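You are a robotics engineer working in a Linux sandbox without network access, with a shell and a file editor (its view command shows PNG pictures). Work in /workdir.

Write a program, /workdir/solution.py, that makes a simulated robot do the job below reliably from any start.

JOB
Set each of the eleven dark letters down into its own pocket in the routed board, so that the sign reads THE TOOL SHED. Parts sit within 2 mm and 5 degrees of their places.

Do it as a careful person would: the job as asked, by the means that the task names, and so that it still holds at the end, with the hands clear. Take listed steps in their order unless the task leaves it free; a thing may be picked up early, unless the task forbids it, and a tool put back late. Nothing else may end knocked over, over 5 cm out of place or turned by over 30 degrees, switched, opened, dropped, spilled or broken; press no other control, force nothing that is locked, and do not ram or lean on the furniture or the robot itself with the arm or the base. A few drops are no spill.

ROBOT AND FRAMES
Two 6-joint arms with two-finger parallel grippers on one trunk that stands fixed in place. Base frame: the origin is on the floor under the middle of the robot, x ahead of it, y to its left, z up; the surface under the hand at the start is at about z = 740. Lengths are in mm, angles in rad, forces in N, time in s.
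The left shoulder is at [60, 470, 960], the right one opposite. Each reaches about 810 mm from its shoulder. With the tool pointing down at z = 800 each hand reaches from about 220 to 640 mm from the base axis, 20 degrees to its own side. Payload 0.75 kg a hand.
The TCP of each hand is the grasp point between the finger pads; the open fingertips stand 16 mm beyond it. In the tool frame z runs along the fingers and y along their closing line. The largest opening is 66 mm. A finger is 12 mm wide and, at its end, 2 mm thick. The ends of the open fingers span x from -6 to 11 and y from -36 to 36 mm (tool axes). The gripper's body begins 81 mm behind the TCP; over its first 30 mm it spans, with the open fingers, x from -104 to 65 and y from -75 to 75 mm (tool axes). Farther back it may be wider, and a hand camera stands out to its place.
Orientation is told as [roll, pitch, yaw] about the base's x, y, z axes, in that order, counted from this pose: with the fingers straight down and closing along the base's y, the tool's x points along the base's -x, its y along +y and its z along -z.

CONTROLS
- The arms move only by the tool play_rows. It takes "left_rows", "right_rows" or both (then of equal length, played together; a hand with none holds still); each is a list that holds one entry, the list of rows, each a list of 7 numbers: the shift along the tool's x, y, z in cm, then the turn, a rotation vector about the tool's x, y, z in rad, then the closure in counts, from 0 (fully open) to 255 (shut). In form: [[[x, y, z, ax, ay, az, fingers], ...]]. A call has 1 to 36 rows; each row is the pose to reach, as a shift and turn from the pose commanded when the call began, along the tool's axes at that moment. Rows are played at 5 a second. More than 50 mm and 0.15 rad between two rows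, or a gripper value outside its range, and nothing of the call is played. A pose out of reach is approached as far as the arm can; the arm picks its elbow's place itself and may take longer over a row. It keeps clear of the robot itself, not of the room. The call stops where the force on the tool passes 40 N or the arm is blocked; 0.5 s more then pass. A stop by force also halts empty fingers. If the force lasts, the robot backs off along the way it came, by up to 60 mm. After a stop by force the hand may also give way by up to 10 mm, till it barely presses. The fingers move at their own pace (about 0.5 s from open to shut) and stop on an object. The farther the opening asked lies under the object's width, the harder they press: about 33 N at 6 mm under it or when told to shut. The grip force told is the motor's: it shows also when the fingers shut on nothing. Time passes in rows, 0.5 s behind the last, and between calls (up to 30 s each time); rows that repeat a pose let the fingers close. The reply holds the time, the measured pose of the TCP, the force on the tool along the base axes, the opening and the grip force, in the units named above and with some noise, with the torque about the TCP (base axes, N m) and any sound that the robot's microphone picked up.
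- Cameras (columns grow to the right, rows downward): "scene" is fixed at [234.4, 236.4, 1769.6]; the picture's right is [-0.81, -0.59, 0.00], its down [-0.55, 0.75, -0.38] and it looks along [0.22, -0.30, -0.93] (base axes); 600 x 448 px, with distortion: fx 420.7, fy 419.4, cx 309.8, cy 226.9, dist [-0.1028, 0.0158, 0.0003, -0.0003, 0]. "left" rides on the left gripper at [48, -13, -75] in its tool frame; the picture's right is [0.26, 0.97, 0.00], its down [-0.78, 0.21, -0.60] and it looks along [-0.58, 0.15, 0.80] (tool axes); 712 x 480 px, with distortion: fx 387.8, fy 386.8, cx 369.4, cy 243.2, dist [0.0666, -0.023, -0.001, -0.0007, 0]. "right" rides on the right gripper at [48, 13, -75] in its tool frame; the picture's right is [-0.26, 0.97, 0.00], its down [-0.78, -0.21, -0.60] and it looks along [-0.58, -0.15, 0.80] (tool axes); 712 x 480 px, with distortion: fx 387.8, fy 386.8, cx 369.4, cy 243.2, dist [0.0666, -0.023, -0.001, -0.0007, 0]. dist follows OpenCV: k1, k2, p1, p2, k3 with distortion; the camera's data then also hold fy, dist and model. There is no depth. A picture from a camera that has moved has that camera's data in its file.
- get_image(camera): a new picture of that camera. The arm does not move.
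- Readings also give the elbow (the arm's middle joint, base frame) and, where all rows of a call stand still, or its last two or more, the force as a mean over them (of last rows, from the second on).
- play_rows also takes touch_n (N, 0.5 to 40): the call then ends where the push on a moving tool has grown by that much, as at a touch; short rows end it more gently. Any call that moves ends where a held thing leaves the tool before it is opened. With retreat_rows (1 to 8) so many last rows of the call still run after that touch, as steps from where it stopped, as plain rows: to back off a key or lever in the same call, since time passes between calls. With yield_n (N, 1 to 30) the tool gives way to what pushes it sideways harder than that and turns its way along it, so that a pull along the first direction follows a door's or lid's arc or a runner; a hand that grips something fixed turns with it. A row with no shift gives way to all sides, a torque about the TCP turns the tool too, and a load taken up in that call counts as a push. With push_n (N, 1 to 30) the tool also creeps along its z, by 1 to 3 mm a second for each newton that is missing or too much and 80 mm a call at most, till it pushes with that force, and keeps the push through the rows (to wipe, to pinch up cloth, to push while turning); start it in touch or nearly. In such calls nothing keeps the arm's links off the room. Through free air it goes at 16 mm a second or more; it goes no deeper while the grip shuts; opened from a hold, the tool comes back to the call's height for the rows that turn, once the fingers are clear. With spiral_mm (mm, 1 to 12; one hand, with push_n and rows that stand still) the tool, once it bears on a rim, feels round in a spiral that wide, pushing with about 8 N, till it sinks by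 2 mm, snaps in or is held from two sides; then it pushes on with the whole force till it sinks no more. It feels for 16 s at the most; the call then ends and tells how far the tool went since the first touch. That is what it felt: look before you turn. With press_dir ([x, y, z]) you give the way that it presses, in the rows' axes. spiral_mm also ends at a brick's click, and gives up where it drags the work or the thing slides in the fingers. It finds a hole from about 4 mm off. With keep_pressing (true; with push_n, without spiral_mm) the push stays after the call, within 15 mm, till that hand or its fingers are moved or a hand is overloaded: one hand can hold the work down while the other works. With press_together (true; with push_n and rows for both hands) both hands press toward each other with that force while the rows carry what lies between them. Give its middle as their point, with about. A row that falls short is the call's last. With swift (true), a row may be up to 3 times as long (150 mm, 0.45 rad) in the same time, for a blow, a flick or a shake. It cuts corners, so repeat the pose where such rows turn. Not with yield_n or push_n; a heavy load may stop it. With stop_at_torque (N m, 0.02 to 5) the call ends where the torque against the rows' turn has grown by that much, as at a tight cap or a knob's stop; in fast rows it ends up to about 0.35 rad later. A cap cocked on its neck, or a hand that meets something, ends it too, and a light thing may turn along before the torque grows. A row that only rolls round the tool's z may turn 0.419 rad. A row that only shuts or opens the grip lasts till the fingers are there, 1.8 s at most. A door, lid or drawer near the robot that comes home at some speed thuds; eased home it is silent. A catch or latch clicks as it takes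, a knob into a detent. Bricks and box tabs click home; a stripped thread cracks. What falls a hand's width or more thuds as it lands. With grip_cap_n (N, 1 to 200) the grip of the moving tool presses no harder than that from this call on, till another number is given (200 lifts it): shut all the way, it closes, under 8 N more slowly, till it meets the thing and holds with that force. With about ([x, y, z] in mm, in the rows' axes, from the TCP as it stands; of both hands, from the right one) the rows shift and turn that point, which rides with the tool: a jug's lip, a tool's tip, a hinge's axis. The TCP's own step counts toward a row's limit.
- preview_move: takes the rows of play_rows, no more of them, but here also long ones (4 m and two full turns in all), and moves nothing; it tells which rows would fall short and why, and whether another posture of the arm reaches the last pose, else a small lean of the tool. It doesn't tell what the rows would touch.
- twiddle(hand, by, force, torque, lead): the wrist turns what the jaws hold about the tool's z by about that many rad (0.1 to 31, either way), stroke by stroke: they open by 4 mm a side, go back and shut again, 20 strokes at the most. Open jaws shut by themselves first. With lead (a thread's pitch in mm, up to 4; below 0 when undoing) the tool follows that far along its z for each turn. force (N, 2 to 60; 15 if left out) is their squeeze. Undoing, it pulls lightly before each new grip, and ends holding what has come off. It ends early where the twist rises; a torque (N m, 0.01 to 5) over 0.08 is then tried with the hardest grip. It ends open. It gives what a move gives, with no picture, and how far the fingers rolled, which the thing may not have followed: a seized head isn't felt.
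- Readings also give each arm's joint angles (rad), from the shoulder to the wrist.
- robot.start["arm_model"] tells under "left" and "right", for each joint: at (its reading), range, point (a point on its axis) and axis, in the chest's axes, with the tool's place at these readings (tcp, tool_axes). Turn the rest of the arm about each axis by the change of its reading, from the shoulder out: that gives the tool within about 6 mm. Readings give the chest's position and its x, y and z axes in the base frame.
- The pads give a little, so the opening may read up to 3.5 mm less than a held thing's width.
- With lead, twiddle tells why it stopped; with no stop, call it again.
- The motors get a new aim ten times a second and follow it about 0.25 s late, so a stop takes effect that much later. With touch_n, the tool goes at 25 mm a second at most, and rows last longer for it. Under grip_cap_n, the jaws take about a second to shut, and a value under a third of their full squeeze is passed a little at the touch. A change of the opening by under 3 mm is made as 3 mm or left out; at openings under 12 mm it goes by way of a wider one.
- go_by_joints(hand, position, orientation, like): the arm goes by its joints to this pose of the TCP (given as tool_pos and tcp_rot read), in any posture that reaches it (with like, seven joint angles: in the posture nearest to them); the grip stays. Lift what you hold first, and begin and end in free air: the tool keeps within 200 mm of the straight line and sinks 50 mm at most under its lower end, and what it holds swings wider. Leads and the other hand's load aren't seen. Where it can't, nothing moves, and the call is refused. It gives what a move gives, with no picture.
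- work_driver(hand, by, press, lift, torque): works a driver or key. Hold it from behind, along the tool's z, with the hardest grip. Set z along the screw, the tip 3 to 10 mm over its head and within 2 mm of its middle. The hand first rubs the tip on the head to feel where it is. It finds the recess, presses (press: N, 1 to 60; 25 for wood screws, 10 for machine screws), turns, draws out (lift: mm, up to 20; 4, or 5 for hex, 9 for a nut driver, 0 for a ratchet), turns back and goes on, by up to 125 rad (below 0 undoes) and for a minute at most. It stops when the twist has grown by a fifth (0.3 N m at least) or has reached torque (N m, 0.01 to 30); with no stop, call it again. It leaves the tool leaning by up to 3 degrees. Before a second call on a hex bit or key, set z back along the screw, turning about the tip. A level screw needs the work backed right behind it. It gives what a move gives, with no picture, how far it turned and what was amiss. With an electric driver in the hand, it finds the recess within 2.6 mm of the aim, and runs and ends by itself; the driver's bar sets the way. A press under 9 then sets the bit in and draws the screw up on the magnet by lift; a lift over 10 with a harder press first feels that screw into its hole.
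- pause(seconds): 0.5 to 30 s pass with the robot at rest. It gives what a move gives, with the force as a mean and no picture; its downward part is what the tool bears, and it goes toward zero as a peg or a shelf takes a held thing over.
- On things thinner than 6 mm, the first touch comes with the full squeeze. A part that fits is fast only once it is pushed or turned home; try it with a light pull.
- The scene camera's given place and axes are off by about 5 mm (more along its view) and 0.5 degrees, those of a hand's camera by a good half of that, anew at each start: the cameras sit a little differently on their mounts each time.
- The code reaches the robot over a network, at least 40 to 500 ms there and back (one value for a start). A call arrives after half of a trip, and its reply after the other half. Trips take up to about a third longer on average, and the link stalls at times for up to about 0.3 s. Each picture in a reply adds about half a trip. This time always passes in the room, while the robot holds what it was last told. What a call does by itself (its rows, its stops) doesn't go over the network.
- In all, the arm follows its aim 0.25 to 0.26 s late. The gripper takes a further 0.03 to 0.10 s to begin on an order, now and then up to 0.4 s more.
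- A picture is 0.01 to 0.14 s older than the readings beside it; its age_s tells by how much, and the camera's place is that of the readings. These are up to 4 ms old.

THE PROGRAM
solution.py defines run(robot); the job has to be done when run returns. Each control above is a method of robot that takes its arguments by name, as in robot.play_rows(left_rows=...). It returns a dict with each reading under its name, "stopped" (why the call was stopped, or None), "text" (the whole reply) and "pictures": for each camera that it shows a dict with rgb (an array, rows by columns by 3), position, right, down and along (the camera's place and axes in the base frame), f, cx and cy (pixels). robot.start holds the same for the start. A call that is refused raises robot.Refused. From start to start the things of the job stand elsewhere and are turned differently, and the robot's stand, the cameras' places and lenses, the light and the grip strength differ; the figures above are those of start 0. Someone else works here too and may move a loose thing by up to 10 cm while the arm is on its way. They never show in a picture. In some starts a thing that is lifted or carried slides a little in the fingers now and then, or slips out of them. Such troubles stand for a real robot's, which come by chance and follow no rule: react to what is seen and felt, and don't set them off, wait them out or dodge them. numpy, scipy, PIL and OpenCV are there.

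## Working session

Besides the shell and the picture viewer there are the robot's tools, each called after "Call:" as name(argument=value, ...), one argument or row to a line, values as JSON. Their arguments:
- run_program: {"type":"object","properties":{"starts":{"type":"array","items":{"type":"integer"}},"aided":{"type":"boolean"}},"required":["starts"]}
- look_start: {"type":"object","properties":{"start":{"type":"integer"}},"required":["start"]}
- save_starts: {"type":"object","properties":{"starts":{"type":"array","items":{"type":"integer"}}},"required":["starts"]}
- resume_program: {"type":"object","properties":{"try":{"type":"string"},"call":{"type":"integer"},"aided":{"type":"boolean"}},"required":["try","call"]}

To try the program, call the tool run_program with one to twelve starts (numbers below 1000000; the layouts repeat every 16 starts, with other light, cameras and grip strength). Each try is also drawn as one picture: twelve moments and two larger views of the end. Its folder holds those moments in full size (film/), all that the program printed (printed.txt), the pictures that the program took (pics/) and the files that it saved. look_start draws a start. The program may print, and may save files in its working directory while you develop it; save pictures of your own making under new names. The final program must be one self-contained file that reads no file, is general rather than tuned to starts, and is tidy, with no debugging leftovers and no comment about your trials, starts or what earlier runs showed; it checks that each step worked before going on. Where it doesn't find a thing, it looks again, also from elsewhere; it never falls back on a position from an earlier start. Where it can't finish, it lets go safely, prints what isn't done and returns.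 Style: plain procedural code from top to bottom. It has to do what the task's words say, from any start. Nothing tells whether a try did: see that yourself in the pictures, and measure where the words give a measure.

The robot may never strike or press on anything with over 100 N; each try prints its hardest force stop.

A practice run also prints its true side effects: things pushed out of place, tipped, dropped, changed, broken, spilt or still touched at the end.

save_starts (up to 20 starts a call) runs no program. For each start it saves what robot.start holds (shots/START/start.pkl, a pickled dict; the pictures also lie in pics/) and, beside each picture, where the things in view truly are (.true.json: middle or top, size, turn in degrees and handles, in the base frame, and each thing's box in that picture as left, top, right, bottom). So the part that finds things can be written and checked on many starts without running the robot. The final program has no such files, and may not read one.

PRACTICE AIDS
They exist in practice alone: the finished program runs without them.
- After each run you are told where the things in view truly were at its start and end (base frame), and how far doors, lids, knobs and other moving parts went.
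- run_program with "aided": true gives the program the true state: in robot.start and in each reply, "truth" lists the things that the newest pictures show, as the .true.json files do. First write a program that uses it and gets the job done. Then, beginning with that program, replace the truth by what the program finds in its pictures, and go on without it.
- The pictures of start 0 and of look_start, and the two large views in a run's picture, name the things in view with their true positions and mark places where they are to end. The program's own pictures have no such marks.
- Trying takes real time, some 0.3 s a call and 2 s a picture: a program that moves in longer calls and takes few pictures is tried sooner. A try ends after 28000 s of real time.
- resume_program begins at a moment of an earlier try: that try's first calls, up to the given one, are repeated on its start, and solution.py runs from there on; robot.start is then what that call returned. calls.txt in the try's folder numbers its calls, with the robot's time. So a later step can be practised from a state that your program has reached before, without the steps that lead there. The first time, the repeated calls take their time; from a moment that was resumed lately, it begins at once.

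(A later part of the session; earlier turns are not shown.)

```bash
cd /workdir; ls -la . src dev runs; wc -l src/*; cat src/a_geom.py src/b_cam.py
```

```text
.:
total 40
drwxr-xr-x  8 agent agent 4096 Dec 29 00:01 .
drwxr-xr-x 22 root  root  4096 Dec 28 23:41 ..
drwxr-xr-x  2 agent agent 4096 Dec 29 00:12 dev
drwxr-xr-x  2 agent agent 4096 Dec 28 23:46 pics
drwxr-xr-x 12 agent agent 4096 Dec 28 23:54 runs
drwxr-xr-x 18 agent agent 4096 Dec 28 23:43 shots
-rw-r--r--  1 agent agent 5090 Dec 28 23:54 solution.py
drwxr-xr-x  2 agent agent 4096 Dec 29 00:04 src
drwxr-xr-x  3 agent agent 4096 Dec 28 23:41 start0

dev:
total 182960
drwxr-xr-x 2 agent agent      4096 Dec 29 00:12 .
drwxr-xr-x 8 agent agent      4096 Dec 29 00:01 ..
-rw-r--r-- 1 agent agent      5929 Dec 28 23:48 ba.py
-rw-r--r-- 1 agent agent      3472 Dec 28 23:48 ba_cams.pkl
-rw-r--r-- 1 agent agent      1406 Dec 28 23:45 base0.py
-rw-r--r-- 1 agent agent      1223 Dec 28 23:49 base1.py
-rw-r--r-- 1 agent agent    858797 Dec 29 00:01 boardfits.pkl
-rw-r--r-- 1 agent agent 186344763 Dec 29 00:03 ds.pkl
-rw-r--r-- 1 agent agent      1116 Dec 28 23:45 e1.py
-rw-r--r-- 1 agent agent       949 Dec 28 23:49 e2.py
-rw-r--r-- 1 agent agent      2464 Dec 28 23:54 e3.py
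-rw-r--r-- 1 agent agent      4603 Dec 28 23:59 fing.py
-rw-r--r-- 1 agent agent      1403 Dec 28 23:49 kin.py
-rw-r--r-- 1 agent agent       862 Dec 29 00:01 lib.py
-rw-r--r-- 1 agent agent       403 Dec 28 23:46 mont.py
-rw-r--r-- 1 agent agent      4565 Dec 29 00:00 mounts.pkl
-rw-r--r-- 1 agent agent       585 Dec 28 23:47 t1.py
-rw-r--r-- 1 agent agent       517 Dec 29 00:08 t10.py
-rw-r--r-- 1 agent agent      2217 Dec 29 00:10 t11.py
-rw-r--r-- 1 agent agent      1245 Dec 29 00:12 t12.py
-rw-r--r-- 1 agent agent       375 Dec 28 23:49 t2.py
-rw-r--r-- 1 agent agent       833 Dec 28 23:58 t3.py
-rw-r--r-- 1 agent agent     17603 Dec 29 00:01 t4.out
-rw-r--r-- 1 agent agent      1289 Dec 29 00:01 t4.py
-rw-r--r-- 1 agent agent      1454 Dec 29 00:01 t5.py
-rw-r--r-- 1 agent agent      1484 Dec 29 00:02 t6.py
-rw-r--r-- 1 agent agent       656 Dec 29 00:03 t7.py
-rw-r--r-- 1 agent agent      1753 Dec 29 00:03 t8.py
-rw-r--r-- 1 agent agent      1591 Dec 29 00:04 t9.py
-rw-r--r-- 1 agent agent      1506 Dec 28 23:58 u.py

runs:
total 48
drwxr-xr-x 12 agent agent 4096 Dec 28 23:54 .
drwxr-xr-x  8 agent agent 4096 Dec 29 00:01 ..
drwxr-xr-x  3 agent agent 4096 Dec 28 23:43 002_start1
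drwxr-xr-x  4 agent agent 4096 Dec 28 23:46 003_start0
drwxr-xr-x  4 agent agent 4096 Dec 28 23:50 004_start0
drwxr-xr-x  4 agent agent 4096 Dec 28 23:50 004_start1
drwxr-xr-x  4 agent agent 4096 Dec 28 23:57 005_start1
drwxr-xr-x  4 agent agent 4096 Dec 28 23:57 005_start11
drwxr-xr-x  4 agent agent 4096 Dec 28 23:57 005_start13
drwxr-xr-x  4 agent agent 4096 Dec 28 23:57 005_start4
drwxr-xr-x  4 agent agent 4096 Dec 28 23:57 005_start6
drwxr-xr-x  4 agent agent 4096 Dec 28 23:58 005_start9

src:
total 48
drwxr-xr-x 2 agent agent 4096 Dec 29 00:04 .
drwxr-xr-x 8 agent agent 4096 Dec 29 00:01 ..
-rw-r--r-- 1 agent agent 4299 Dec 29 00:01 a_geom.py
-rw-r--r-- 1 agent agent 5888 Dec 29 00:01 b_cam.py
-rw-r--r-- 1 agent agent 3121 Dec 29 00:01 c_board.py
-rw-r--r-- 1 agent agent 3974 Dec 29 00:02 d_arm.py
-rw-r--r-- 1 agent agent 3023 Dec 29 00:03 e_fingers.py
-rw-r--r-- 1 agent agent 8701 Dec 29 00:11 f_letters.py
  118 src/a_geom.py
  120 src/b_cam.py
   68 src/c_board.py
   91 src/d_arm.py
   58 src/e_fingers.py
  179 src/f_letters.py
  634 total
"""Sets eleven letters into the pockets of a routed board, so that it reads THE TOOL SHED.

Poses are 4 x 4 matrices in the base frame; lengths are in mm.
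"""
import cv2
import numpy as np
from scipy.ndimage import map_coordinates
from scipy.spatial.transform import Rotation

# ---------------------------------------------------------------- the things of the job

TABLE_Z = 740.0
THICK = 18.0            # of the letters and of the board
POCKET_DEPTH = 6.0
PLAY = 0.4              # between a letter and the wall of its pocket

# Outlines about a letter's middle, with the material to the left of each edge.
OUTLINES = {
    "T": [[(-4.5, -23), (4.5, -23), (4.5, 14), (16, 14), (16, 23), (-16, 23), (-16, 14), (-4.5, 14)]],
    "H": [[(-16, -23), (-7, -23), (-7, -4.5), (7, -4.5), (7, -23), (16, -23), (16, 23), (7, 23),
           (7, 4.5), (-7, 4.5), (-7, 23), (-16, 23)]],
    "E": [[(-16, -23), (16, -23), (16, -14), (-7, -14), (-7, -4.5), (10, -4.5), (10, 4.5), (-7, 4.5),
           (-7, 14), (16, 14), (16, 23), (-16, 23)]],
    "L": [[(-16, -23), (16, -23), (16, -14), (-7, -14), (-7, 23), (-16, 23)]],
    "S": [[(-16, -23), (9, -23), (16, -16), (16, -2.5), (9, 4.5), (-7, 4.5), (-7, 14), (16, 14), (16, 23),
           (-9, 23), (-16, 16), (-16, 2.5), (-9, -4.5), (7, -4.5), (7, -14), (-16, -14)]],
    "O": [[(-8, -23), (8, -23), (16, -15), (16, 15), (8, 23), (-8, 23), (-16, 15), (-16, -15)],
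          [(-7, -11), (-7, 11), (-4, 14), (4, 14), (7, 11), (7, -11), (4, -14), (-4, -14)]],
    "D": [[(-16, -23), (5, -23), (16, -12), (16, 12), (5, 23), (-16, 23)],
          [(-7, 14), (1, 14), (7, 8), (7, -8), (1, -14), (-7, -14)]],
}
HALF_TURN_ALIKE = "HOS"

# The pockets in reading order, about the middle of the board's top.
POCKETS = [("T", -143, 36), ("H", -99, 36), ("E", -55, 36),
           ("T", 11, 36), ("O", 55, 36), ("O", 99, 36), ("L", 143, 36),
           ("S", -66, -36), ("H", -22, -36), ("E", 22, -36), ("D", 66, -36)]
BOARD_RIM = [(-178, -90), (178, -90), (190, -78), (190, 78), (178, 90), (-178, 90), (-190, 78), (-190, -78)]
DIAMONDS = [[(x - 22, -36), (x, -44), (x + 22, -36), (x, -28)] for x in (-118, 118)]
BORDER = (178.5, 78.5)  # half sizes of the printed border line, which is 2 mm wide


# ---------------------------------------------------------------- poses

def turn(vector):
    return cv2.Rodrigues(np.asarray(vector, float))[0]


def turn_of(R):
    return Rotation.from_matrix(R).as_rotvec()


def frame(p=(0, 0, 0), R=np.eye(3)):
    T = np.eye(4)
    T[:3, :3], T[:3, 3] = R, p
    return T


def flat(x, y, z, yaw):
    return frame((x, y, z), turn((0, 0, yaw)))


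def inverse(T):
    return frame(-T[:3, :3].T @ T[:3, 3], T[:3, :3].T)


def carry(T, points):
    return np.asarray(points, float) @ T[:3, :3].T + T[:3, 3]


def moved(T, step):
    """T shifted by step[:3] and turned about its own origin by step[3:], in the base's axes."""
    return frame(T[:3, 3] + step[:3], turn(step[3:]) @ T[:3, :3])


def raised(T, height):
    return frame(T[:3, 3] + (0, 0, height), T[:3, :3])


def step_between(A, B):
    return np.concatenate([B[:3, 3] - A[:3, 3], turn_of(B[:3, :3] @ A[:3, :3].T)])


def yaw_of(T):
    return np.arctan2(T[1, 0], T[0, 0])


def tilt_of(T):
    return np.arccos(np.clip(T[2, 2], -1, 1))


def unit(v):
    return v / np.maximum(np.linalg.norm(v, axis=-1, keepdims=True), 1e-9)


def sides_of(loops):
    """Starts and ends of all edges of some closed outlines."""
    loops = [np.array(loop, float) for loop in loops]
    return np.vstack(loops), np.vstack([np.roll(loop, -1, 0) for loop in loops])


def points_along(starts, ends, spacing, margin):
    """Points spread over straight edges, each with its edge's direction and number."""
    points, ways, numbers = [], [], []
    for number, (a, b) in enumerate(zip(starts, ends)):
        length = np.linalg.norm(b - a)
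        count = max(1, int(round((length - 2 * margin) / spacing)))
        for s in margin + (np.arange(count) + 0.5) * (length - 2 * margin) / count:
            points.append(a + (b - a) * s / length)
            ways.append((b - a) / length)
            numbers.append(number)
    return np.array(points), np.array(ways), np.array(numbers)


def at_height(points, z):
    return np.column_stack([points, np.full(len(points), float(z))])


# ---------------------------------------------------------------- cameras and edge fitting

def camera_pose(picture):
    u, _, vt = np.linalg.svd(np.array([picture["right"], picture["down"], picture["along"]], float).T)
    return frame(picture["position"], u @ vt)


def make_view(picture, pose):
    """A picture with its lens, its pose and the mask of the pixels that show the room."""
    rgb = np.asarray(picture["rgb"], np.float32)
    return {"pose": pose, "rgb": rgb,
            "focal": np.array([picture["f"], picture.get("fy", picture["f"])], float),
            "centre": np.array([picture["cx"], picture["cy"]], float),
            "dist": np.array(picture.get("dist", np.zeros(5)), float),
            "grey": cv2.GaussianBlur(rgb[..., :2].mean(2), (0, 0), 0.7),
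            "free": np.ones(rgb.shape[:2], np.uint8)}


def project(view, points):
    q = (np.asarray(points, float) - view["pose"][:3, 3]) @ view["pose"][:3, :3]
    depth = np.maximum(q[..., 2], 1.0)
    x, y = q[..., 0] / depth, q[..., 1] / depth
    k1, k2, p1, p2, k3 = view["dist"]
    r2 = np.minimum(x * x + y * y, 2.0)
    gain = 1 + r2 * (k1 + r2 * (k2 + r2 * k3))
    bent = np.stack([x * gain + 2 * p1 * x * y + p2 * (r2 + 2 * x * x),
                     y * gain + p1 * (r2 + 2 * y * y) + 2 * p2 * x * y], -1)
    return np.where(q[..., 2:] > 1.0, bent * view["focal"] + view["centre"], -1e4)


def on_plane(view, pixel, z):
    """Where the ray through a pixel meets a level plane, or None."""
    lens = np.array([[view["focal"][0], 0, view["centre"][0]], [0, view["focal"][1], view["centre"][1]], [0, 0, 1]])
    x, y = cv2.undistortPoints(np.array([[pixel]], float), lens, view["dist"]).ravel()
    ray = view["pose"][:3, :3] @ (x, y, 1)
    if ray[2] > -0.05:
        return None
    return view["pose"][:3, 3] + ray * (z - view["pose"][2, 3]) / ray[2]


def sample(image, pixels):
    return map_coordinates(image, [pixels[..., 1], pixels[..., 0]], order=1, mode="nearest")


def within(mask, pixels):
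    """Which pixels lie inside the picture and on the mask."""
    x, y = np.rint(pixels[..., 0]).astype(int), np.rint(pixels[..., 1]).astype(int)
    inside = (x >= 1) & (y >= 1) & (x < mask.shape[1] - 1) & (y < mask.shape[0] - 1)
    return inside & (mask[np.clip(y, 0, mask.shape[0] - 1), np.clip(x, 0, mask.shape[1] - 1)] > 0)


def paint_hull(mask, pixels, value):
    corners = np.rint(np.clip(pixels, -5000, 5000) * 8).astype(np.int32)
    cv2.fillConvexPoly(mask, cv2.convexHull(corners), value, shift=3)


def edge_geometry(view, points, ways, pivot):
    """Pixels of edge points, the normals there (to the right of the edge, seen from the camera),
    and how far the edges move along them for a step of the thing about the pivot."""
    pixels = project(view, points)
    slope = np.stack([project(view, points + 0.05 * axis) - pixels for axis in np.eye(3)], -1) / 0.05
    along = unit(np.einsum("nij,nj->ni", slope, ways))
    normals = np.column_stack([-along[:, 1], along[:, 0]])
    pull = np.einsum("ni,nij->nj", normals, slope)
    return pixels, normals, np.hstack([pull, np.cross(points - pivot, pull)])


def best_peaks(strength, offsets, reach):
    """The offset and height of the best peak in each row, with a liking for near ones."""
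    inner = strength[:, 1:-1]
    peaks = (inner >= strength[:, :-2]) & (inner > strength[:, 2:])
    liking = np.where(peaks, inner, 0) * np.exp(-0.5 * (offsets[1:-1] / reach) ** 2)
    rows, at = np.arange(len(strength)), liking.argmax(1) + 1
    before, top, after = strength[rows, at - 1], strength[rows, at], strength[rows, at + 1]
    fine = np.clip(0.5 * (before - after) / np.minimum(before - 2 * top + after, -1e-9), -1, 1)
    return offsets[at] + fine * (offsets[1] - offsets[0]), np.where(liking.max(1) > 0, top, 0)


def find_bright_edges(view, pixels, normals, reach):
    """Offsets to edges that get brighter along their normals, and weights for them."""
    offsets = np.arange(-reach - 1.5, reach + 1.51, 0.5)
    profile = sample(view["grey"], pixels[:, None] + offsets[:, None] * normals[:, None])
    rise = (profile[:, 4:] - profile[:, :-4]) / (profile.max(1, keepdims=True) + 10)
    found, height = best_peaks(rise, offsets[2:-2], reach)
    return found, np.clip((height - 0.06) / 0.1, 0, 1)


def robust_step(rows, offsets, weights, scale, stiffness, strayed):
    """The step that brings edges to where they were found; a spring holds it near the first guess."""
    step = np.zeros(rows.shape[1])
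    for sharpness in (0.3, 0.6, 1, 1, 1):
        w = weights / (1 + (sharpness * (offsets - rows @ step) / scale) ** 2) ** 2 / scale ** 2
        step = np.linalg.solve((rows.T * w) @ rows + stiffness, rows.T @ (w * offsets) - stiffness @ strayed)
    return step


def fit_edges(view, pose, edges_at, finder, reaches, stiffness, mask):
    """Moves a thing's pose till its edges lie on those of the picture.

    Returns the pose, the share of the edge points that found their edge, and their number.
    """
    first, share, count = pose, 0.0, 0
    for reach in reaches:
        points, ways = edges_at(pose)
        pixels, normals, rows = edge_geometry(view, carry(pose, points), ways @ pose[:3, :3].T, pose[:3, 3])
        seen = within(mask, pixels + reach * normals) & within(mask, pixels - reach * normals)
        count = int(seen.sum())
        if count < 10:
            return pose, 0.0, count
        offsets, weights = finder(view, pixels[seen], normals[seen], reach)
        step = robust_step(rows[seen], offsets, weights, 0.35 * reach, stiffness, step_between(first, pose))
        pose = moved(pose, step)
        share = float(np.mean(weights * np.exp(-0.5 * ((offsets - rows[seen] @ step) / 0.7) ** 2)))
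    return pose, share, count


def springs(shift, angle):
    return np.diag(1 / np.concatenate([np.broadcast_to(shift, 3), np.radians(np.broadcast_to(angle, 3))]) ** 2)
```

```bash
cd /workdir; cat src/c_board.py src/d_arm.py src/e_fingers.py
```

```text
# ---------------------------------------------------------------- seeing the board

def board_edges():
    """Edge points of the board's top, with the darker side to their left."""
    loops = [np.array(loop) + (x, y) for kind, x, y in POCKETS for loop in OUTLINES[kind]]
    points, ways, _ = points_along(*sides_of(loops), 2.5, 1.2)
    parts = [(points + PLAY * np.column_stack([ways[:, 1], -ways[:, 0]]), ways),
             points_along(*sides_of(DIAMONDS), 2.5, 3)[:2],
             points_along(*sides_of([BOARD_RIM[::-1]]), 6, 3)[:2]]
    for grown, order in ((1, 1), (-1, -1)):
        loop = np.array([(-1, -1), (1, -1), (1, 1), (-1, 1)])[::order] * (np.array(BORDER) + grown)
        parts.append(points_along(*sides_of([loop]), 6, 14)[:2])
    return tuple(at_height(np.vstack(part), 0) for part in zip(*parts))


BOARD_EDGES = board_edges()


def band_pass(image, mask, cell):
    def blurred(width):
        return (cv2.GaussianBlur(image * mask, (0, 0), width / cell)
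                / (cv2.GaussianBlur(mask, (0, 0), width / cell) + 1e-3))
    return (blurred(2.0) - blurred(9.0)) * mask


def board_pattern(cell):
    """The board's light and dark as a plan, with so many mm to a pixel."""
    half = np.array([204, 104]) // cell
    plan = np.zeros(2 * half[::-1] + 1, np.uint8)

    def fill(loops, value):
        corners = [np.rint((np.array(loop) / cell + half) * 8).astype(np.int32) for loop in loops]
        cv2.fillPoly(plan, corners, value, cv2.LINE_AA, 3)

    fill([BOARD_RIM], 255)
    fill(DIAMONDS, 0)
    for kind, x, y in POCKETS:
        fill([np.array(loop) + (x, y) for loop in OUTLINES[kind]], 0)
    return band_pass(plan.astype(np.float32), np.ones(plan.shape, np.float32), cell), half


def search_board(view, guess, reach, turns, cell=2):
    """The level pose within reach of a guess at which the board's plan matches best, and how well."""
    pattern, half = board_pattern(cell)
    extra = int(reach // cell)
    u, v = np.meshgrid(*[np.arange(-h - extra, h + extra + 1) * float(cell) for h in half])
    grid = np.stack([u, v, 0 * u], -1)
    light = np.log(view["grey"] + 15)
    best, best_pose = -1.0, guess
    for angle in turns:
        pose = guess @ flat(0, 0, 0, angle)
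        pixels = project(view, carry(pose, grid))
        mask = within(view["free"], pixels).astype(np.float32)
        plan = band_pass(cv2.remap(light, pixels.astype(np.float32), None, cv2.INTER_LINEAR), mask, cell)
        plan = np.clip(plan, -0.4, 0.4)
        match = cv2.matchTemplate(plan, pattern, cv2.TM_CCORR)
        wanted = cv2.matchTemplate(mask, pattern ** 2, cv2.TM_CCORR) + 0.03 * (pattern ** 2).sum()
        present = cv2.matchTemplate(plan ** 2, np.ones_like(pattern), cv2.TM_CCORR) + 1.0
        _, score, _, (i, j) = cv2.minMaxLoc(match / np.sqrt(wanted * present))
        if score > best:
            best, best_pose = score, pose @ frame(((i - extra) * cell, (j - extra) * cell, 0))
    return best_pose, best


def fit_board(view, guess, mask, reaches):
    return fit_edges(view, guess, lambda pose: BOARD_EDGES, find_bright_edges, reaches, springs(10, 3), mask)


# ---------------------------------------------------------------- the arms' geometry

SHOULDERS = {"left": np.array([60.0, 470.0, 960.0]), "right": np.array([60.0, -470.0, 960.0])}
UPPER_ARM, UPPER_ARM_BEND, FOREARM, HAND = 305.85, 0.196, 300.0, 199.8
JOINT_LOW = np.array([-2.0, -1.7, 0.30, -2.9, 0.25, -2.9])
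JOINT_HIGH = np.array([2.0, 1.2, 3.0, 2.9, 2.1, 2.9])
FINGERS_DOWN = np.diag([-1.0, 1.0, -1.0])
TIP = np.array([2.6, 0.0, 16.0])    # the point between the fingertips, in the tool's frame
FULL_GAP = 66.0

# How far the joints' zeros, the arm's base and the tool may lie from where they are read.
ERROR_SPREAD = np.array([0.015, 0.006, 0.008, 0.04, 0.03, 0.05] + [8] * 3 + [0.006, 0.006, 0.02]
                        + [1] * 3 + [0.005] * 3)


def about_y(angle):
    c, s = np.cos(angle), np.sin(angle)
    return np.array([[c, 0, s], [0, 1, 0], [-s, 0, c]])


def about_z(angle):
    c, s = np.cos(angle), np.sin(angle)
    return np.array([[c, -s, 0], [s, c, 0], [0, 0, 1]])


def tool_of(side, q):
    """The tool's pose by the six joint angles."""
    swing = about_z(q[0])
    fore = swing @ about_y(q[1] + q[2])
    R = fore @ about_z(q[3]) @ about_y(q[4]) @ about_z(q[5])
    elbow = SHOULDERS[side] + UPPER_ARM * swing @ about_y(q[1] + UPPER_ARM_BEND)[:, 2]
    return frame(elbow + FOREARM * fore[:, 2] + HAND * R[:, 2], R)


def joints_of(side, T):
    """The joint angles for a pose of the tool, elbow up; out of reach the arm is stretched."""
    wrist = T[:3, 3] - HAND * T[:3, 2] - SHOULDERS[side]
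    bend = np.arccos(np.clip((wrist @ wrist - UPPER_ARM ** 2 - FOREARM ** 2) / (2 * UPPER_ARM * FOREARM), -1, 1))
    swing = np.arctan2(wrist[1], wrist[0])
    lift = (np.arctan2(np.hypot(wrist[0], wrist[1]), wrist[2]) - UPPER_ARM_BEND
            - np.arctan2(FOREARM * np.sin(bend), UPPER_ARM + FOREARM * np.cos(bend)))
    M = (about_z(swing) @ about_y(lift + bend + UPPER_ARM_BEND)).T @ T[:3, :3]
    return np.array([swing, lift, bend + UPPER_ARM_BEND, np.arctan2(M[1, 2], M[0, 2]),
                     np.arccos(np.clip(M[2, 2], -1, 1)), np.arctan2(M[2, 1], -M[2, 0])])


def read_tool(reading, side):
    R = Rotation.from_euler("xyz", reading[side + "_tcp_rot"]).as_matrix() @ FINGERS_DOWN
    return frame(reading[side + "_tool_pos"], R)


def mounting_errors(errors):
    middle = np.array([450.0, 0.0, TABLE_Z])
    base = frame(middle + errors[6:9], turn(errors[9:12])) @ frame(-middle)
    return base, frame(errors[12:15], turn(errors[15:18]))


def true_tool(side, q, errors):
    """Where the tool truly is when the joints read q."""
    base, tool = mounting_errors(errors)
    return base @ tool_of(side, q + errors[:6]) @ tool


def joints_for(arm, T):
    """What the joints read when the tool truly is at T."""
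    base, tool = mounting_errors(arm["errors"])
    return joints_of(arm["side"], inverse(base) @ T @ inverse(tool)) - arm["errors"][:6]


def reach_margin(arm, T):
    q = joints_for(arm, T)
    return min((q - JOINT_LOW).min(), (JOINT_HIGH - q).min())


def learn_errors(arm, q, seen_tool, spread):
    """Adds a sighting of the tool's true pose to the arm's calibration, and fits that anew."""
    arm["sightings"].append((q, seen_tool, spread * np.array([1, 1, 1, 0.004, 0.004, 0.004])))
    errors = arm["errors"]
    for _ in range(2):
        normal, pull = np.diag(ERROR_SPREAD ** -2.0), -errors / ERROR_SPREAD ** 2
        for joints, seen, sigma in arm["sightings"]:
            now = true_tool(arm["side"], joints, errors)
            rows = np.array([step_between(now, true_tool(arm["side"], joints, errors + nudge))
                             for nudge in np.eye(18) * 1e-4]) / 1e-4 / sigma
            miss = step_between(now, seen) / sigma
            weight = 1 / (1 + miss @ miss / 200) if len(arm["sightings"]) > 6 else 1
            normal, pull = normal + weight * rows @ rows.T, pull + weight * rows @ miss
        errors = errors + np.linalg.solve(normal, pull)
    arm["errors"] = errors


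# ---------------------------------------------------------------- seeing the fingers

# A finger in the tool's frame, with y counted outward from its tip's inner face.
FINGER_HULLS = [np.array([(-2.3, 0, 16), (7.5, 0, 16), (7.5, 2.1, 16), (-26.2, 6.6, -50), (-26.2, 32, -50),
                          (19, 26.6, -40), (22, 5.6, -40), (15, 6.6, -58)]),
                np.array([(30, 6, -46), (30, 45, -46), (36, 7, -56), (36, 45, -56), (0, 6, -50), (0, 45, -50)])]
FINGER_EDGES = (np.array([(-22.6, 5.6, -40), (-2.3, 0, 16), (7.5, 2.1, 16)]),
                np.array([(-2.3, 0, 16), (7.5, 0, 16), (13.8, 15.7, -15)]))


def on_finger(points, sign, gap):
    return (points + (0, gap / 2, 0)) * (1, sign, 1)


def finger_mask(view, mount, gap, margin):
    """The pixels that the fingers leave free."""
    mask = np.ones(view["free"].shape, np.uint8)
    for sign in (-1, 1):
        for hull in FINGER_HULLS:
            paint_hull(mask, project(dict(view, pose=mount), on_finger(hull, sign, gap)), 0)
    return cv2.erode(mask, np.ones((2 * margin + 1,) * 2, np.uint8))


def finger_edges(gap):
    """Points on the fingers' outlines as the camera sees them, with the finger to their left."""
    points, ways, _ = points_along(*FINGER_EDGES, 1.5, 1.0)
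    return (np.vstack([on_finger(points, sign, gap) for sign in (-1, 1)]),
            np.vstack([ways * (1, sign, 1) * -sign for sign in (-1, 1)]))


def fit_mount(views, gaps, mount):
    """The camera's pose in the tool's frame, from pictures of the fingers before a light ground.

    Returns it with the share of the fingers' outline that was found.
    """
    views, edges = [dict(view, pose=mount) for view in views], [finger_edges(gap) for gap in gaps]
    steps = np.arange(-10, 10.1, 1.25)
    shifts = np.stack(np.meshgrid(steps, steps, steps * 1.4), -1).reshape(-1, 3)
    score = 0
    for view, (points, ways) in zip(views, edges):
        normals = edge_geometry(view, points, ways, TIP)[1]
        pixels, light = project(view, points + shifts[:, None]), np.log(view["grey"] + 10)
        contrast = sample(light, pixels + 5 * normals) - sample(light, pixels - 5 * normals)
        score = score + np.clip(contrast, -0.8, 0.8).mean(1)
    tool, share = frame(TIP + shifts[score.argmax()]), 0.0
    for reach in (8, 6, 4, 3, 2, 2):
        parts = []
        for view, (points, ways) in zip(views, edges):
            pixels, normals, rows = edge_geometry(view, carry(tool, points - TIP), ways @ tool[:3, :3].T, tool[:3, 3])
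            seen = within(np.ones_like(view["free"]), pixels)
            parts.append((rows[seen], *find_bright_edges(view, pixels[seen], normals[seen], reach)))
        rows, offsets, weights = (np.concatenate(part) for part in zip(*parts))
        step = robust_step(rows, offsets, weights, 0.35 * reach, springs(5, 0.1), step_between(frame(TIP), tool))
        tool = moved(tool, step)
        share = float(np.mean(weights * (np.abs(offsets - rows @ step) < 1)))
    return inverse(tool @ frame(-TIP)) @ mount, share
```

```bash
cd /workdir; cat src/f_letters.py; cat dev/lib.py; cat dev/t6.py
```

```text
# ---------------------------------------------------------------- seeing the letters

def letter_model(kind):
    """A letter's outline edges, and points on all edges of the solid."""
    starts, ends = sides_of(OUTLINES[kind])
    points, ways, _ = points_along(starts, ends, 2.0, 0.8)
    befores = np.vstack([np.roll(loop, 1, 0) for loop in OUTLINES[kind]])
    corner_ways = unit(unit(ends - starts) + unit(starts - befores))
    heights = np.linspace(-6.5, 6.5, 6)
    outward = np.vstack([ways, ways] + [corner_ways] * len(heights))[:, ::-1] * (1, -1)
    return {"starts": starts, "ends": ends, "outward": outward,
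            "points": np.vstack([at_height(points, THICK / 2), at_height(points, -THICK / 2)]
                                + [at_height(starts, z) for z in heights]),
            "ways": np.vstack([at_height(ways, 0)] * 2 + [np.tile((0, 0, 1.0), (len(starts) * len(heights), 1))]),
            "corners": np.vstack([at_height(starts, THICK / 2), at_height(starts, -THICK / 2)])}


MODELS = {kind: letter_model(kind) for kind in OUTLINES}


def cross2(a, b):
    return a[..., 0] * b[..., 1] - a[..., 1] * b[..., 0]


def visible_edges(view, kind, pose):
    """The points on a letter's edges that the letter itself doesn't hide."""
    model = MODELS[kind]
    points = model["points"]
    rays = carry(inverse(pose), view["pose"][:3, 3]) - points
    walls = (model["ends"] - model["starts"])[None]
    to_wall = model["starts"][None] - (points[:, :2] + 0.05 * model["outward"])[:, None]
    slant = cross2(rays[:, None], walls) + 1e-9
    on_ray, on_wall = cross2(to_wall, walls) / slant, cross2(to_wall, rays[:, None]) / slant
    height = points[:, 2:] + on_ray * rays[:, 2:]
    hidden = ((on_ray > 0) & (on_wall >= 0) & (on_wall <= 1) & (np.abs(height) < THICK / 2)).any(1)
    return points[~hidden], model["ways"][~hidden]


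def paint_letter(mask, kind, pixels, value=1):
    """Paints a letter's silhouette from the pixels of its corners."""
    corners = np.rint(np.clip(pixels, -5000, 5000) * 8).astype(np.int32).reshape(2, -1, 2)
    loops = np.split(corners, np.cumsum([len(loop) for loop in OUTLINES[kind]])[:-1], 1)
    cv2.fillPoly(mask, [np.ascontiguousarray(loop[0]) for loop in loops], value, shift=3)
    for top, bottom in loops:
        for wall in np.stack([top, np.roll(top, -1, 0), np.roll(bottom, -1, 0), bottom], 1):
            cv2.fillConvexPoly(mask, wall, value, shift=3)


def silhouette(view, kind, pose):
    mask = np.zeros_like(view["free"])
    pixels = project(view, carry(pose, MODELS[kind]["corners"]))
    if pixels.min() > -5000:
        paint_letter(mask, kind, pixels)
    return mask


def grown(mask, margin):
    return cv2.dilate(mask, cv2.getStructuringElement(cv2.MORPH_ELLIPSE, (2 * margin + 1,) * 2))


def find_colour_edges(view, pixels, normals, reach):
    """Offsets to edges of any kind in brightness or colour, and weights for them."""
    if "tints" not in view:
        r, g, b = np.moveaxis(cv2.GaussianBlur(view["rgb"], (0, 0), 0.8), 2, 0)
        view["tints"] = [(r + g + b) / 3, 1.2 * (r - g), 1.2 * (g - b)]
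    offsets = np.arange(-reach - 1.5, reach + 1.51, 0.5)
    across = pixels[:, None] + offsets[:, None] * normals[:, None]
    spots = across + np.array([-1.5, 0, 1.5])[:, None, None, None] * (normals[:, ::-1] * (1, -1))[:, None]
    profile = np.array([sample(tint, spots).mean(0) for tint in view["tints"]])
    change = np.linalg.norm(profile[..., 4:] - profile[..., :-4], axis=0) / (profile[0].mean(1, keepdims=True) + 15)
    found, height = best_peaks(change, offsets[2:-2], reach)
    return found, np.clip((height - 0.035) / 0.06, 0, 1)


def fit_letter(view, kind, guess, reaches, stiffness, mask=None):
    return fit_edges(view, guess, lambda pose: visible_edges(view, kind, pose), find_colour_edges,
                     reaches, stiffness, view["free"] if mask is None else mask)


def hues(view):
    light = np.log(cv2.GaussianBlur(view["rgb"], (0, 0), 1.5) + 4)
    return np.stack([light[..., 0] - light[..., 1], light[..., 1] - light[..., 2], light[..., 1]], -1)


def letter_likeness(view, table_hue):
    """From -1 for table or board to 1 for a letter, which is less yellow; 0 on the fingers."""
    red, yellow, light = np.moveaxis(hues(view) - table_hue, 2, 0)
    matt, glossy = red - 0.4 * yellow - 0.007 * light - 0.047, red - yellow - 0.06
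    evidence = np.maximum(matt, glossy) / 0.025 - 20 * np.clip(light - 0.15, 0, 1)
    return (np.clip(evidence, -1, 1) * view["free"]).astype(np.float32)


def pixels_per_mm(view, point):
    return view["focal"][0] / max(20.0, (point - view["pose"][:3, 3]) @ view["pose"][:3, 2])


def match_silhouettes(view, likeness, spot, floor, shapes, reach):
    """Poses at which the silhouettes of the shapes cover most letter pixels near a spot on a level floor.

    A shape is a kind of letter with the attitude that it rests in.
    """
    zoom = 1.0 / pixels_per_mm(view, spot)
    middle, half = project(view, spot), 42
    size = 2 * (half + reach) + 1
    warp = np.column_stack([np.eye(2) * zoom, half + reach - zoom * middle])
    patch = cv2.warpAffine(cv2.GaussianBlur(likeness, (0, 0), 0.4 / zoom), warp, (size, size))
    matches = []
    for kind, attitude in shapes:
        corners = MODELS[kind]["corners"] @ attitude.T
        z = floor - corners[:, 2].min()
        centre = on_plane(view, middle, z)
        if centre is None:
            continue
        alike = kind in HALF_TURN_ALIKE and abs(attitude[2, 2]) > 0.9
        yaws = np.radians(np.arange(0, 180 if alike else 360, 10))
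        scores, places = [], []
        for yaw in yaws:
            stamp = np.zeros((2 * half + 1,) * 2, np.float32)
            paint_letter(stamp, kind, (project(view, corners @ about_z(yaw).T + centre) - middle) * zoom + half)
            _, score, _, place = cv2.minMaxLoc(cv2.matchTemplate(patch, stamp, cv2.TM_CCORR))
            scores.append(score)
            places.append(on_plane(view, middle + (np.array(place) - reach) / zoom, z))
        for i, score in enumerate(scores):
            if score >= max(scores[i - 1], scores[(i + 1) % len(scores)]) and places[i] is not None:
                matches.append((score, kind, frame(places[i], about_z(yaws[i]) @ attitude)))
    return sorted(matches, key=lambda match: -match[0])


def judge_letter(view, likeness, kind, guess, stiffness):
    """Fits a letter near a guess and tells how well it explains the picture."""
    scale = pixels_per_mm(view, guess[:3, 3])
    reaches = [max(2.0, round(scale * mm)) for mm in (3, 2.2, 1.5, 1, 0.7, 0.5)]
    mask = view["free"] & (likeness != 0)
    pose, share, count = fit_letter(view, kind, guess, reaches, stiffness, mask)
    inside = silhouette(view, kind, pose)
    rim = (grown(inside, int(3 * scale) + 2) > grown(inside, 1)) & (mask > 0)
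    covered = likeness[(inside & mask) > 0]
    outline = project(view, carry(pose, MODELS[kind]["points"]))
    fill = covered.mean() if len(covered) else -1.0
    spill = np.clip(likeness[rim], 0, 1).mean() if rim.any() else 1.0
    return {"kind": kind, "pose": pose, "edges": share, "fill": fill, "scale": scale,
            "seen": float(within(mask, outline).mean()), "score": share + 0.5 * fill - spill}


RESTING = springs((8, 8, 0.4), (0.2, 0.2, 10))
FACE_UP = [(kind, np.eye(3)) for kind in OUTLINES]


def identify(view, likeness, spot, floor, shapes, reach):
    """The letter that best explains the picture near a spot, with its lead over other readings."""
    matches = match_silhouettes(view, likeness, spot, floor, shapes, reach)
    matches = [match for match in matches[:14] if match[0] > max(60, 0.7 * matches[0][0])]
    fits = sorted((judge_letter(view, likeness, kind, pose, RESTING) for _, kind, pose in matches),
                  key=lambda fit: -fit["score"])
    if not fits:
        return None
    rivals = [fit["score"] for fit in fits if fit["kind"] != fits[0]["kind"]
              or misfit(fit["kind"], fit["pose"], fits[0]["pose"])[1] > np.radians(20)]
    return dict(fits[0], lead=fits[0]["score"] - max(rivals + [0.0]))


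def symmetries(kind):
    """The turns that leave a letter looking the same."""
    turns = [np.eye(3)]
    if kind in HALF_TURN_ALIKE:
        turns.append(np.diag([-1.0, -1.0, 1.0]))
    if kind in "THO":
        turns.append(np.diag([-1.0, 1.0, -1.0]))
    if kind in "EDHO":
        turns.append(np.diag([1.0, -1.0, -1.0]))
    return [frame(R=R) for R in turns]


def misfit(kind, pose, goal):
    """How far a letter is from a pose, in mm and in rad."""
    angle = min(np.linalg.norm(step_between(pose @ same, goal)[3:]) for same in symmetries(kind))
    return np.linalg.norm(pose[:3, 3] - goal[:3, 3]), angle


import glob,pickle,sys,time
for _f in sorted(glob.glob('/workdir/src/[a-y]_*.py')): exec(compile(open(_f).read(),_f,'exec'))
np.set_printoptions(precision=2,suppress=True,linewidth=220)
def shots(run):
    L=pickle.load(open(f'/workdir/runs/{run}/log.pkl','rb')); out=[]; st={}
    for t,r,kw in L:
        if t=='snap':
            out.append(dict(h=kw['h'],kind=kw.get('kind'),pic=r['pictures'][kw['h']],r=dict(st),truth=r.get('truth'),kw=kw))
        else: st.update({k:v for k,v in r.items() if k!='pictures'})
    return out,L[0][1]
RUNS=[f'005_start{i}' for i in (1,4,6,9,11,13)]
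TRUE_BOARD=flat(495,0,758,-np.pi/2)
def save(name,ims,cols):
    ims=list(ims)
    while len(ims)%cols: ims.append(ims[0]*0)
    cv2.imwrite('/workdir/pics/'+name,np.clip(np.vstack([np.hstack(ims[i:i+cols]) for i in range(0,len(ims),cols)]),0,255).astype(np.uint8)[:,:,::-1])
from lib import *
M=pickle.load(open('mounts.pkl','rb'))
DS=[]
for run in RUNS:
    S,st=shots(run)
    for h in ('left','right'):
        nom=inverse(read_tool(st,h))@camera_pose(st['pictures'][h])
        F=[s for s in S if s['h']==h and s['kind']=='finger']
        t=time.time()
        mount,sh=fit_mount([make_view(s['pic'],nom) for s in F[:3:2]],[s['r'][h+'_finger_gap'] for s in F[:3:2]],nom)
        ref=frame(M[run,h]['p']+(2.6,0,0),M[run,h]['R'])
        d=step_between(ref,mount)
        arm=dict(side=h,errors=np.zeros(18),sightings=[]); pe=[]
        for s in S:
            if s['h']!=h: continue
            q=joints_of(h,camera_pose(s['pic'])@inverse(nom)); tool=true_tool(h,q,arm['errors'])
            v=make_view(s['pic'],tool@mount); v['free']=finger_mask(v,mount,s['r'][h+'_finger_gap'],4)
            if s['kind']=='board':
                B,sc=search_board(v,TRUE_BOARD,36,np.radians(np.arange(-6,7,2)))
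                B,sh2,n=fit_board(v,B,v['free'],(10,8,6,4,3,2,2))
                seen=TRUE_BOARD@inverse(B)@tool; pe.append(np.linalg.norm(step_between(tool,seen)[:3]))
                learn_errors(arm,q,seen,0.25*max(1,(500/n)**1))
            elif s['kind'] in('survey','pre'):
                DS.append(dict(run=run,h=h,kind=s['kind'],pic=s['pic'],pose=v['pose'],free=v['free'],truth=s['truth'],mount=mount,all=st['truth']))
        print(run,h,'%.2f'%sh,d[:3],np.degrees(d[3:]),np.array(pe),'%.1f'%(time.time()-t))
pickle.dump(DS,open('ds.pkl','wb'))
```

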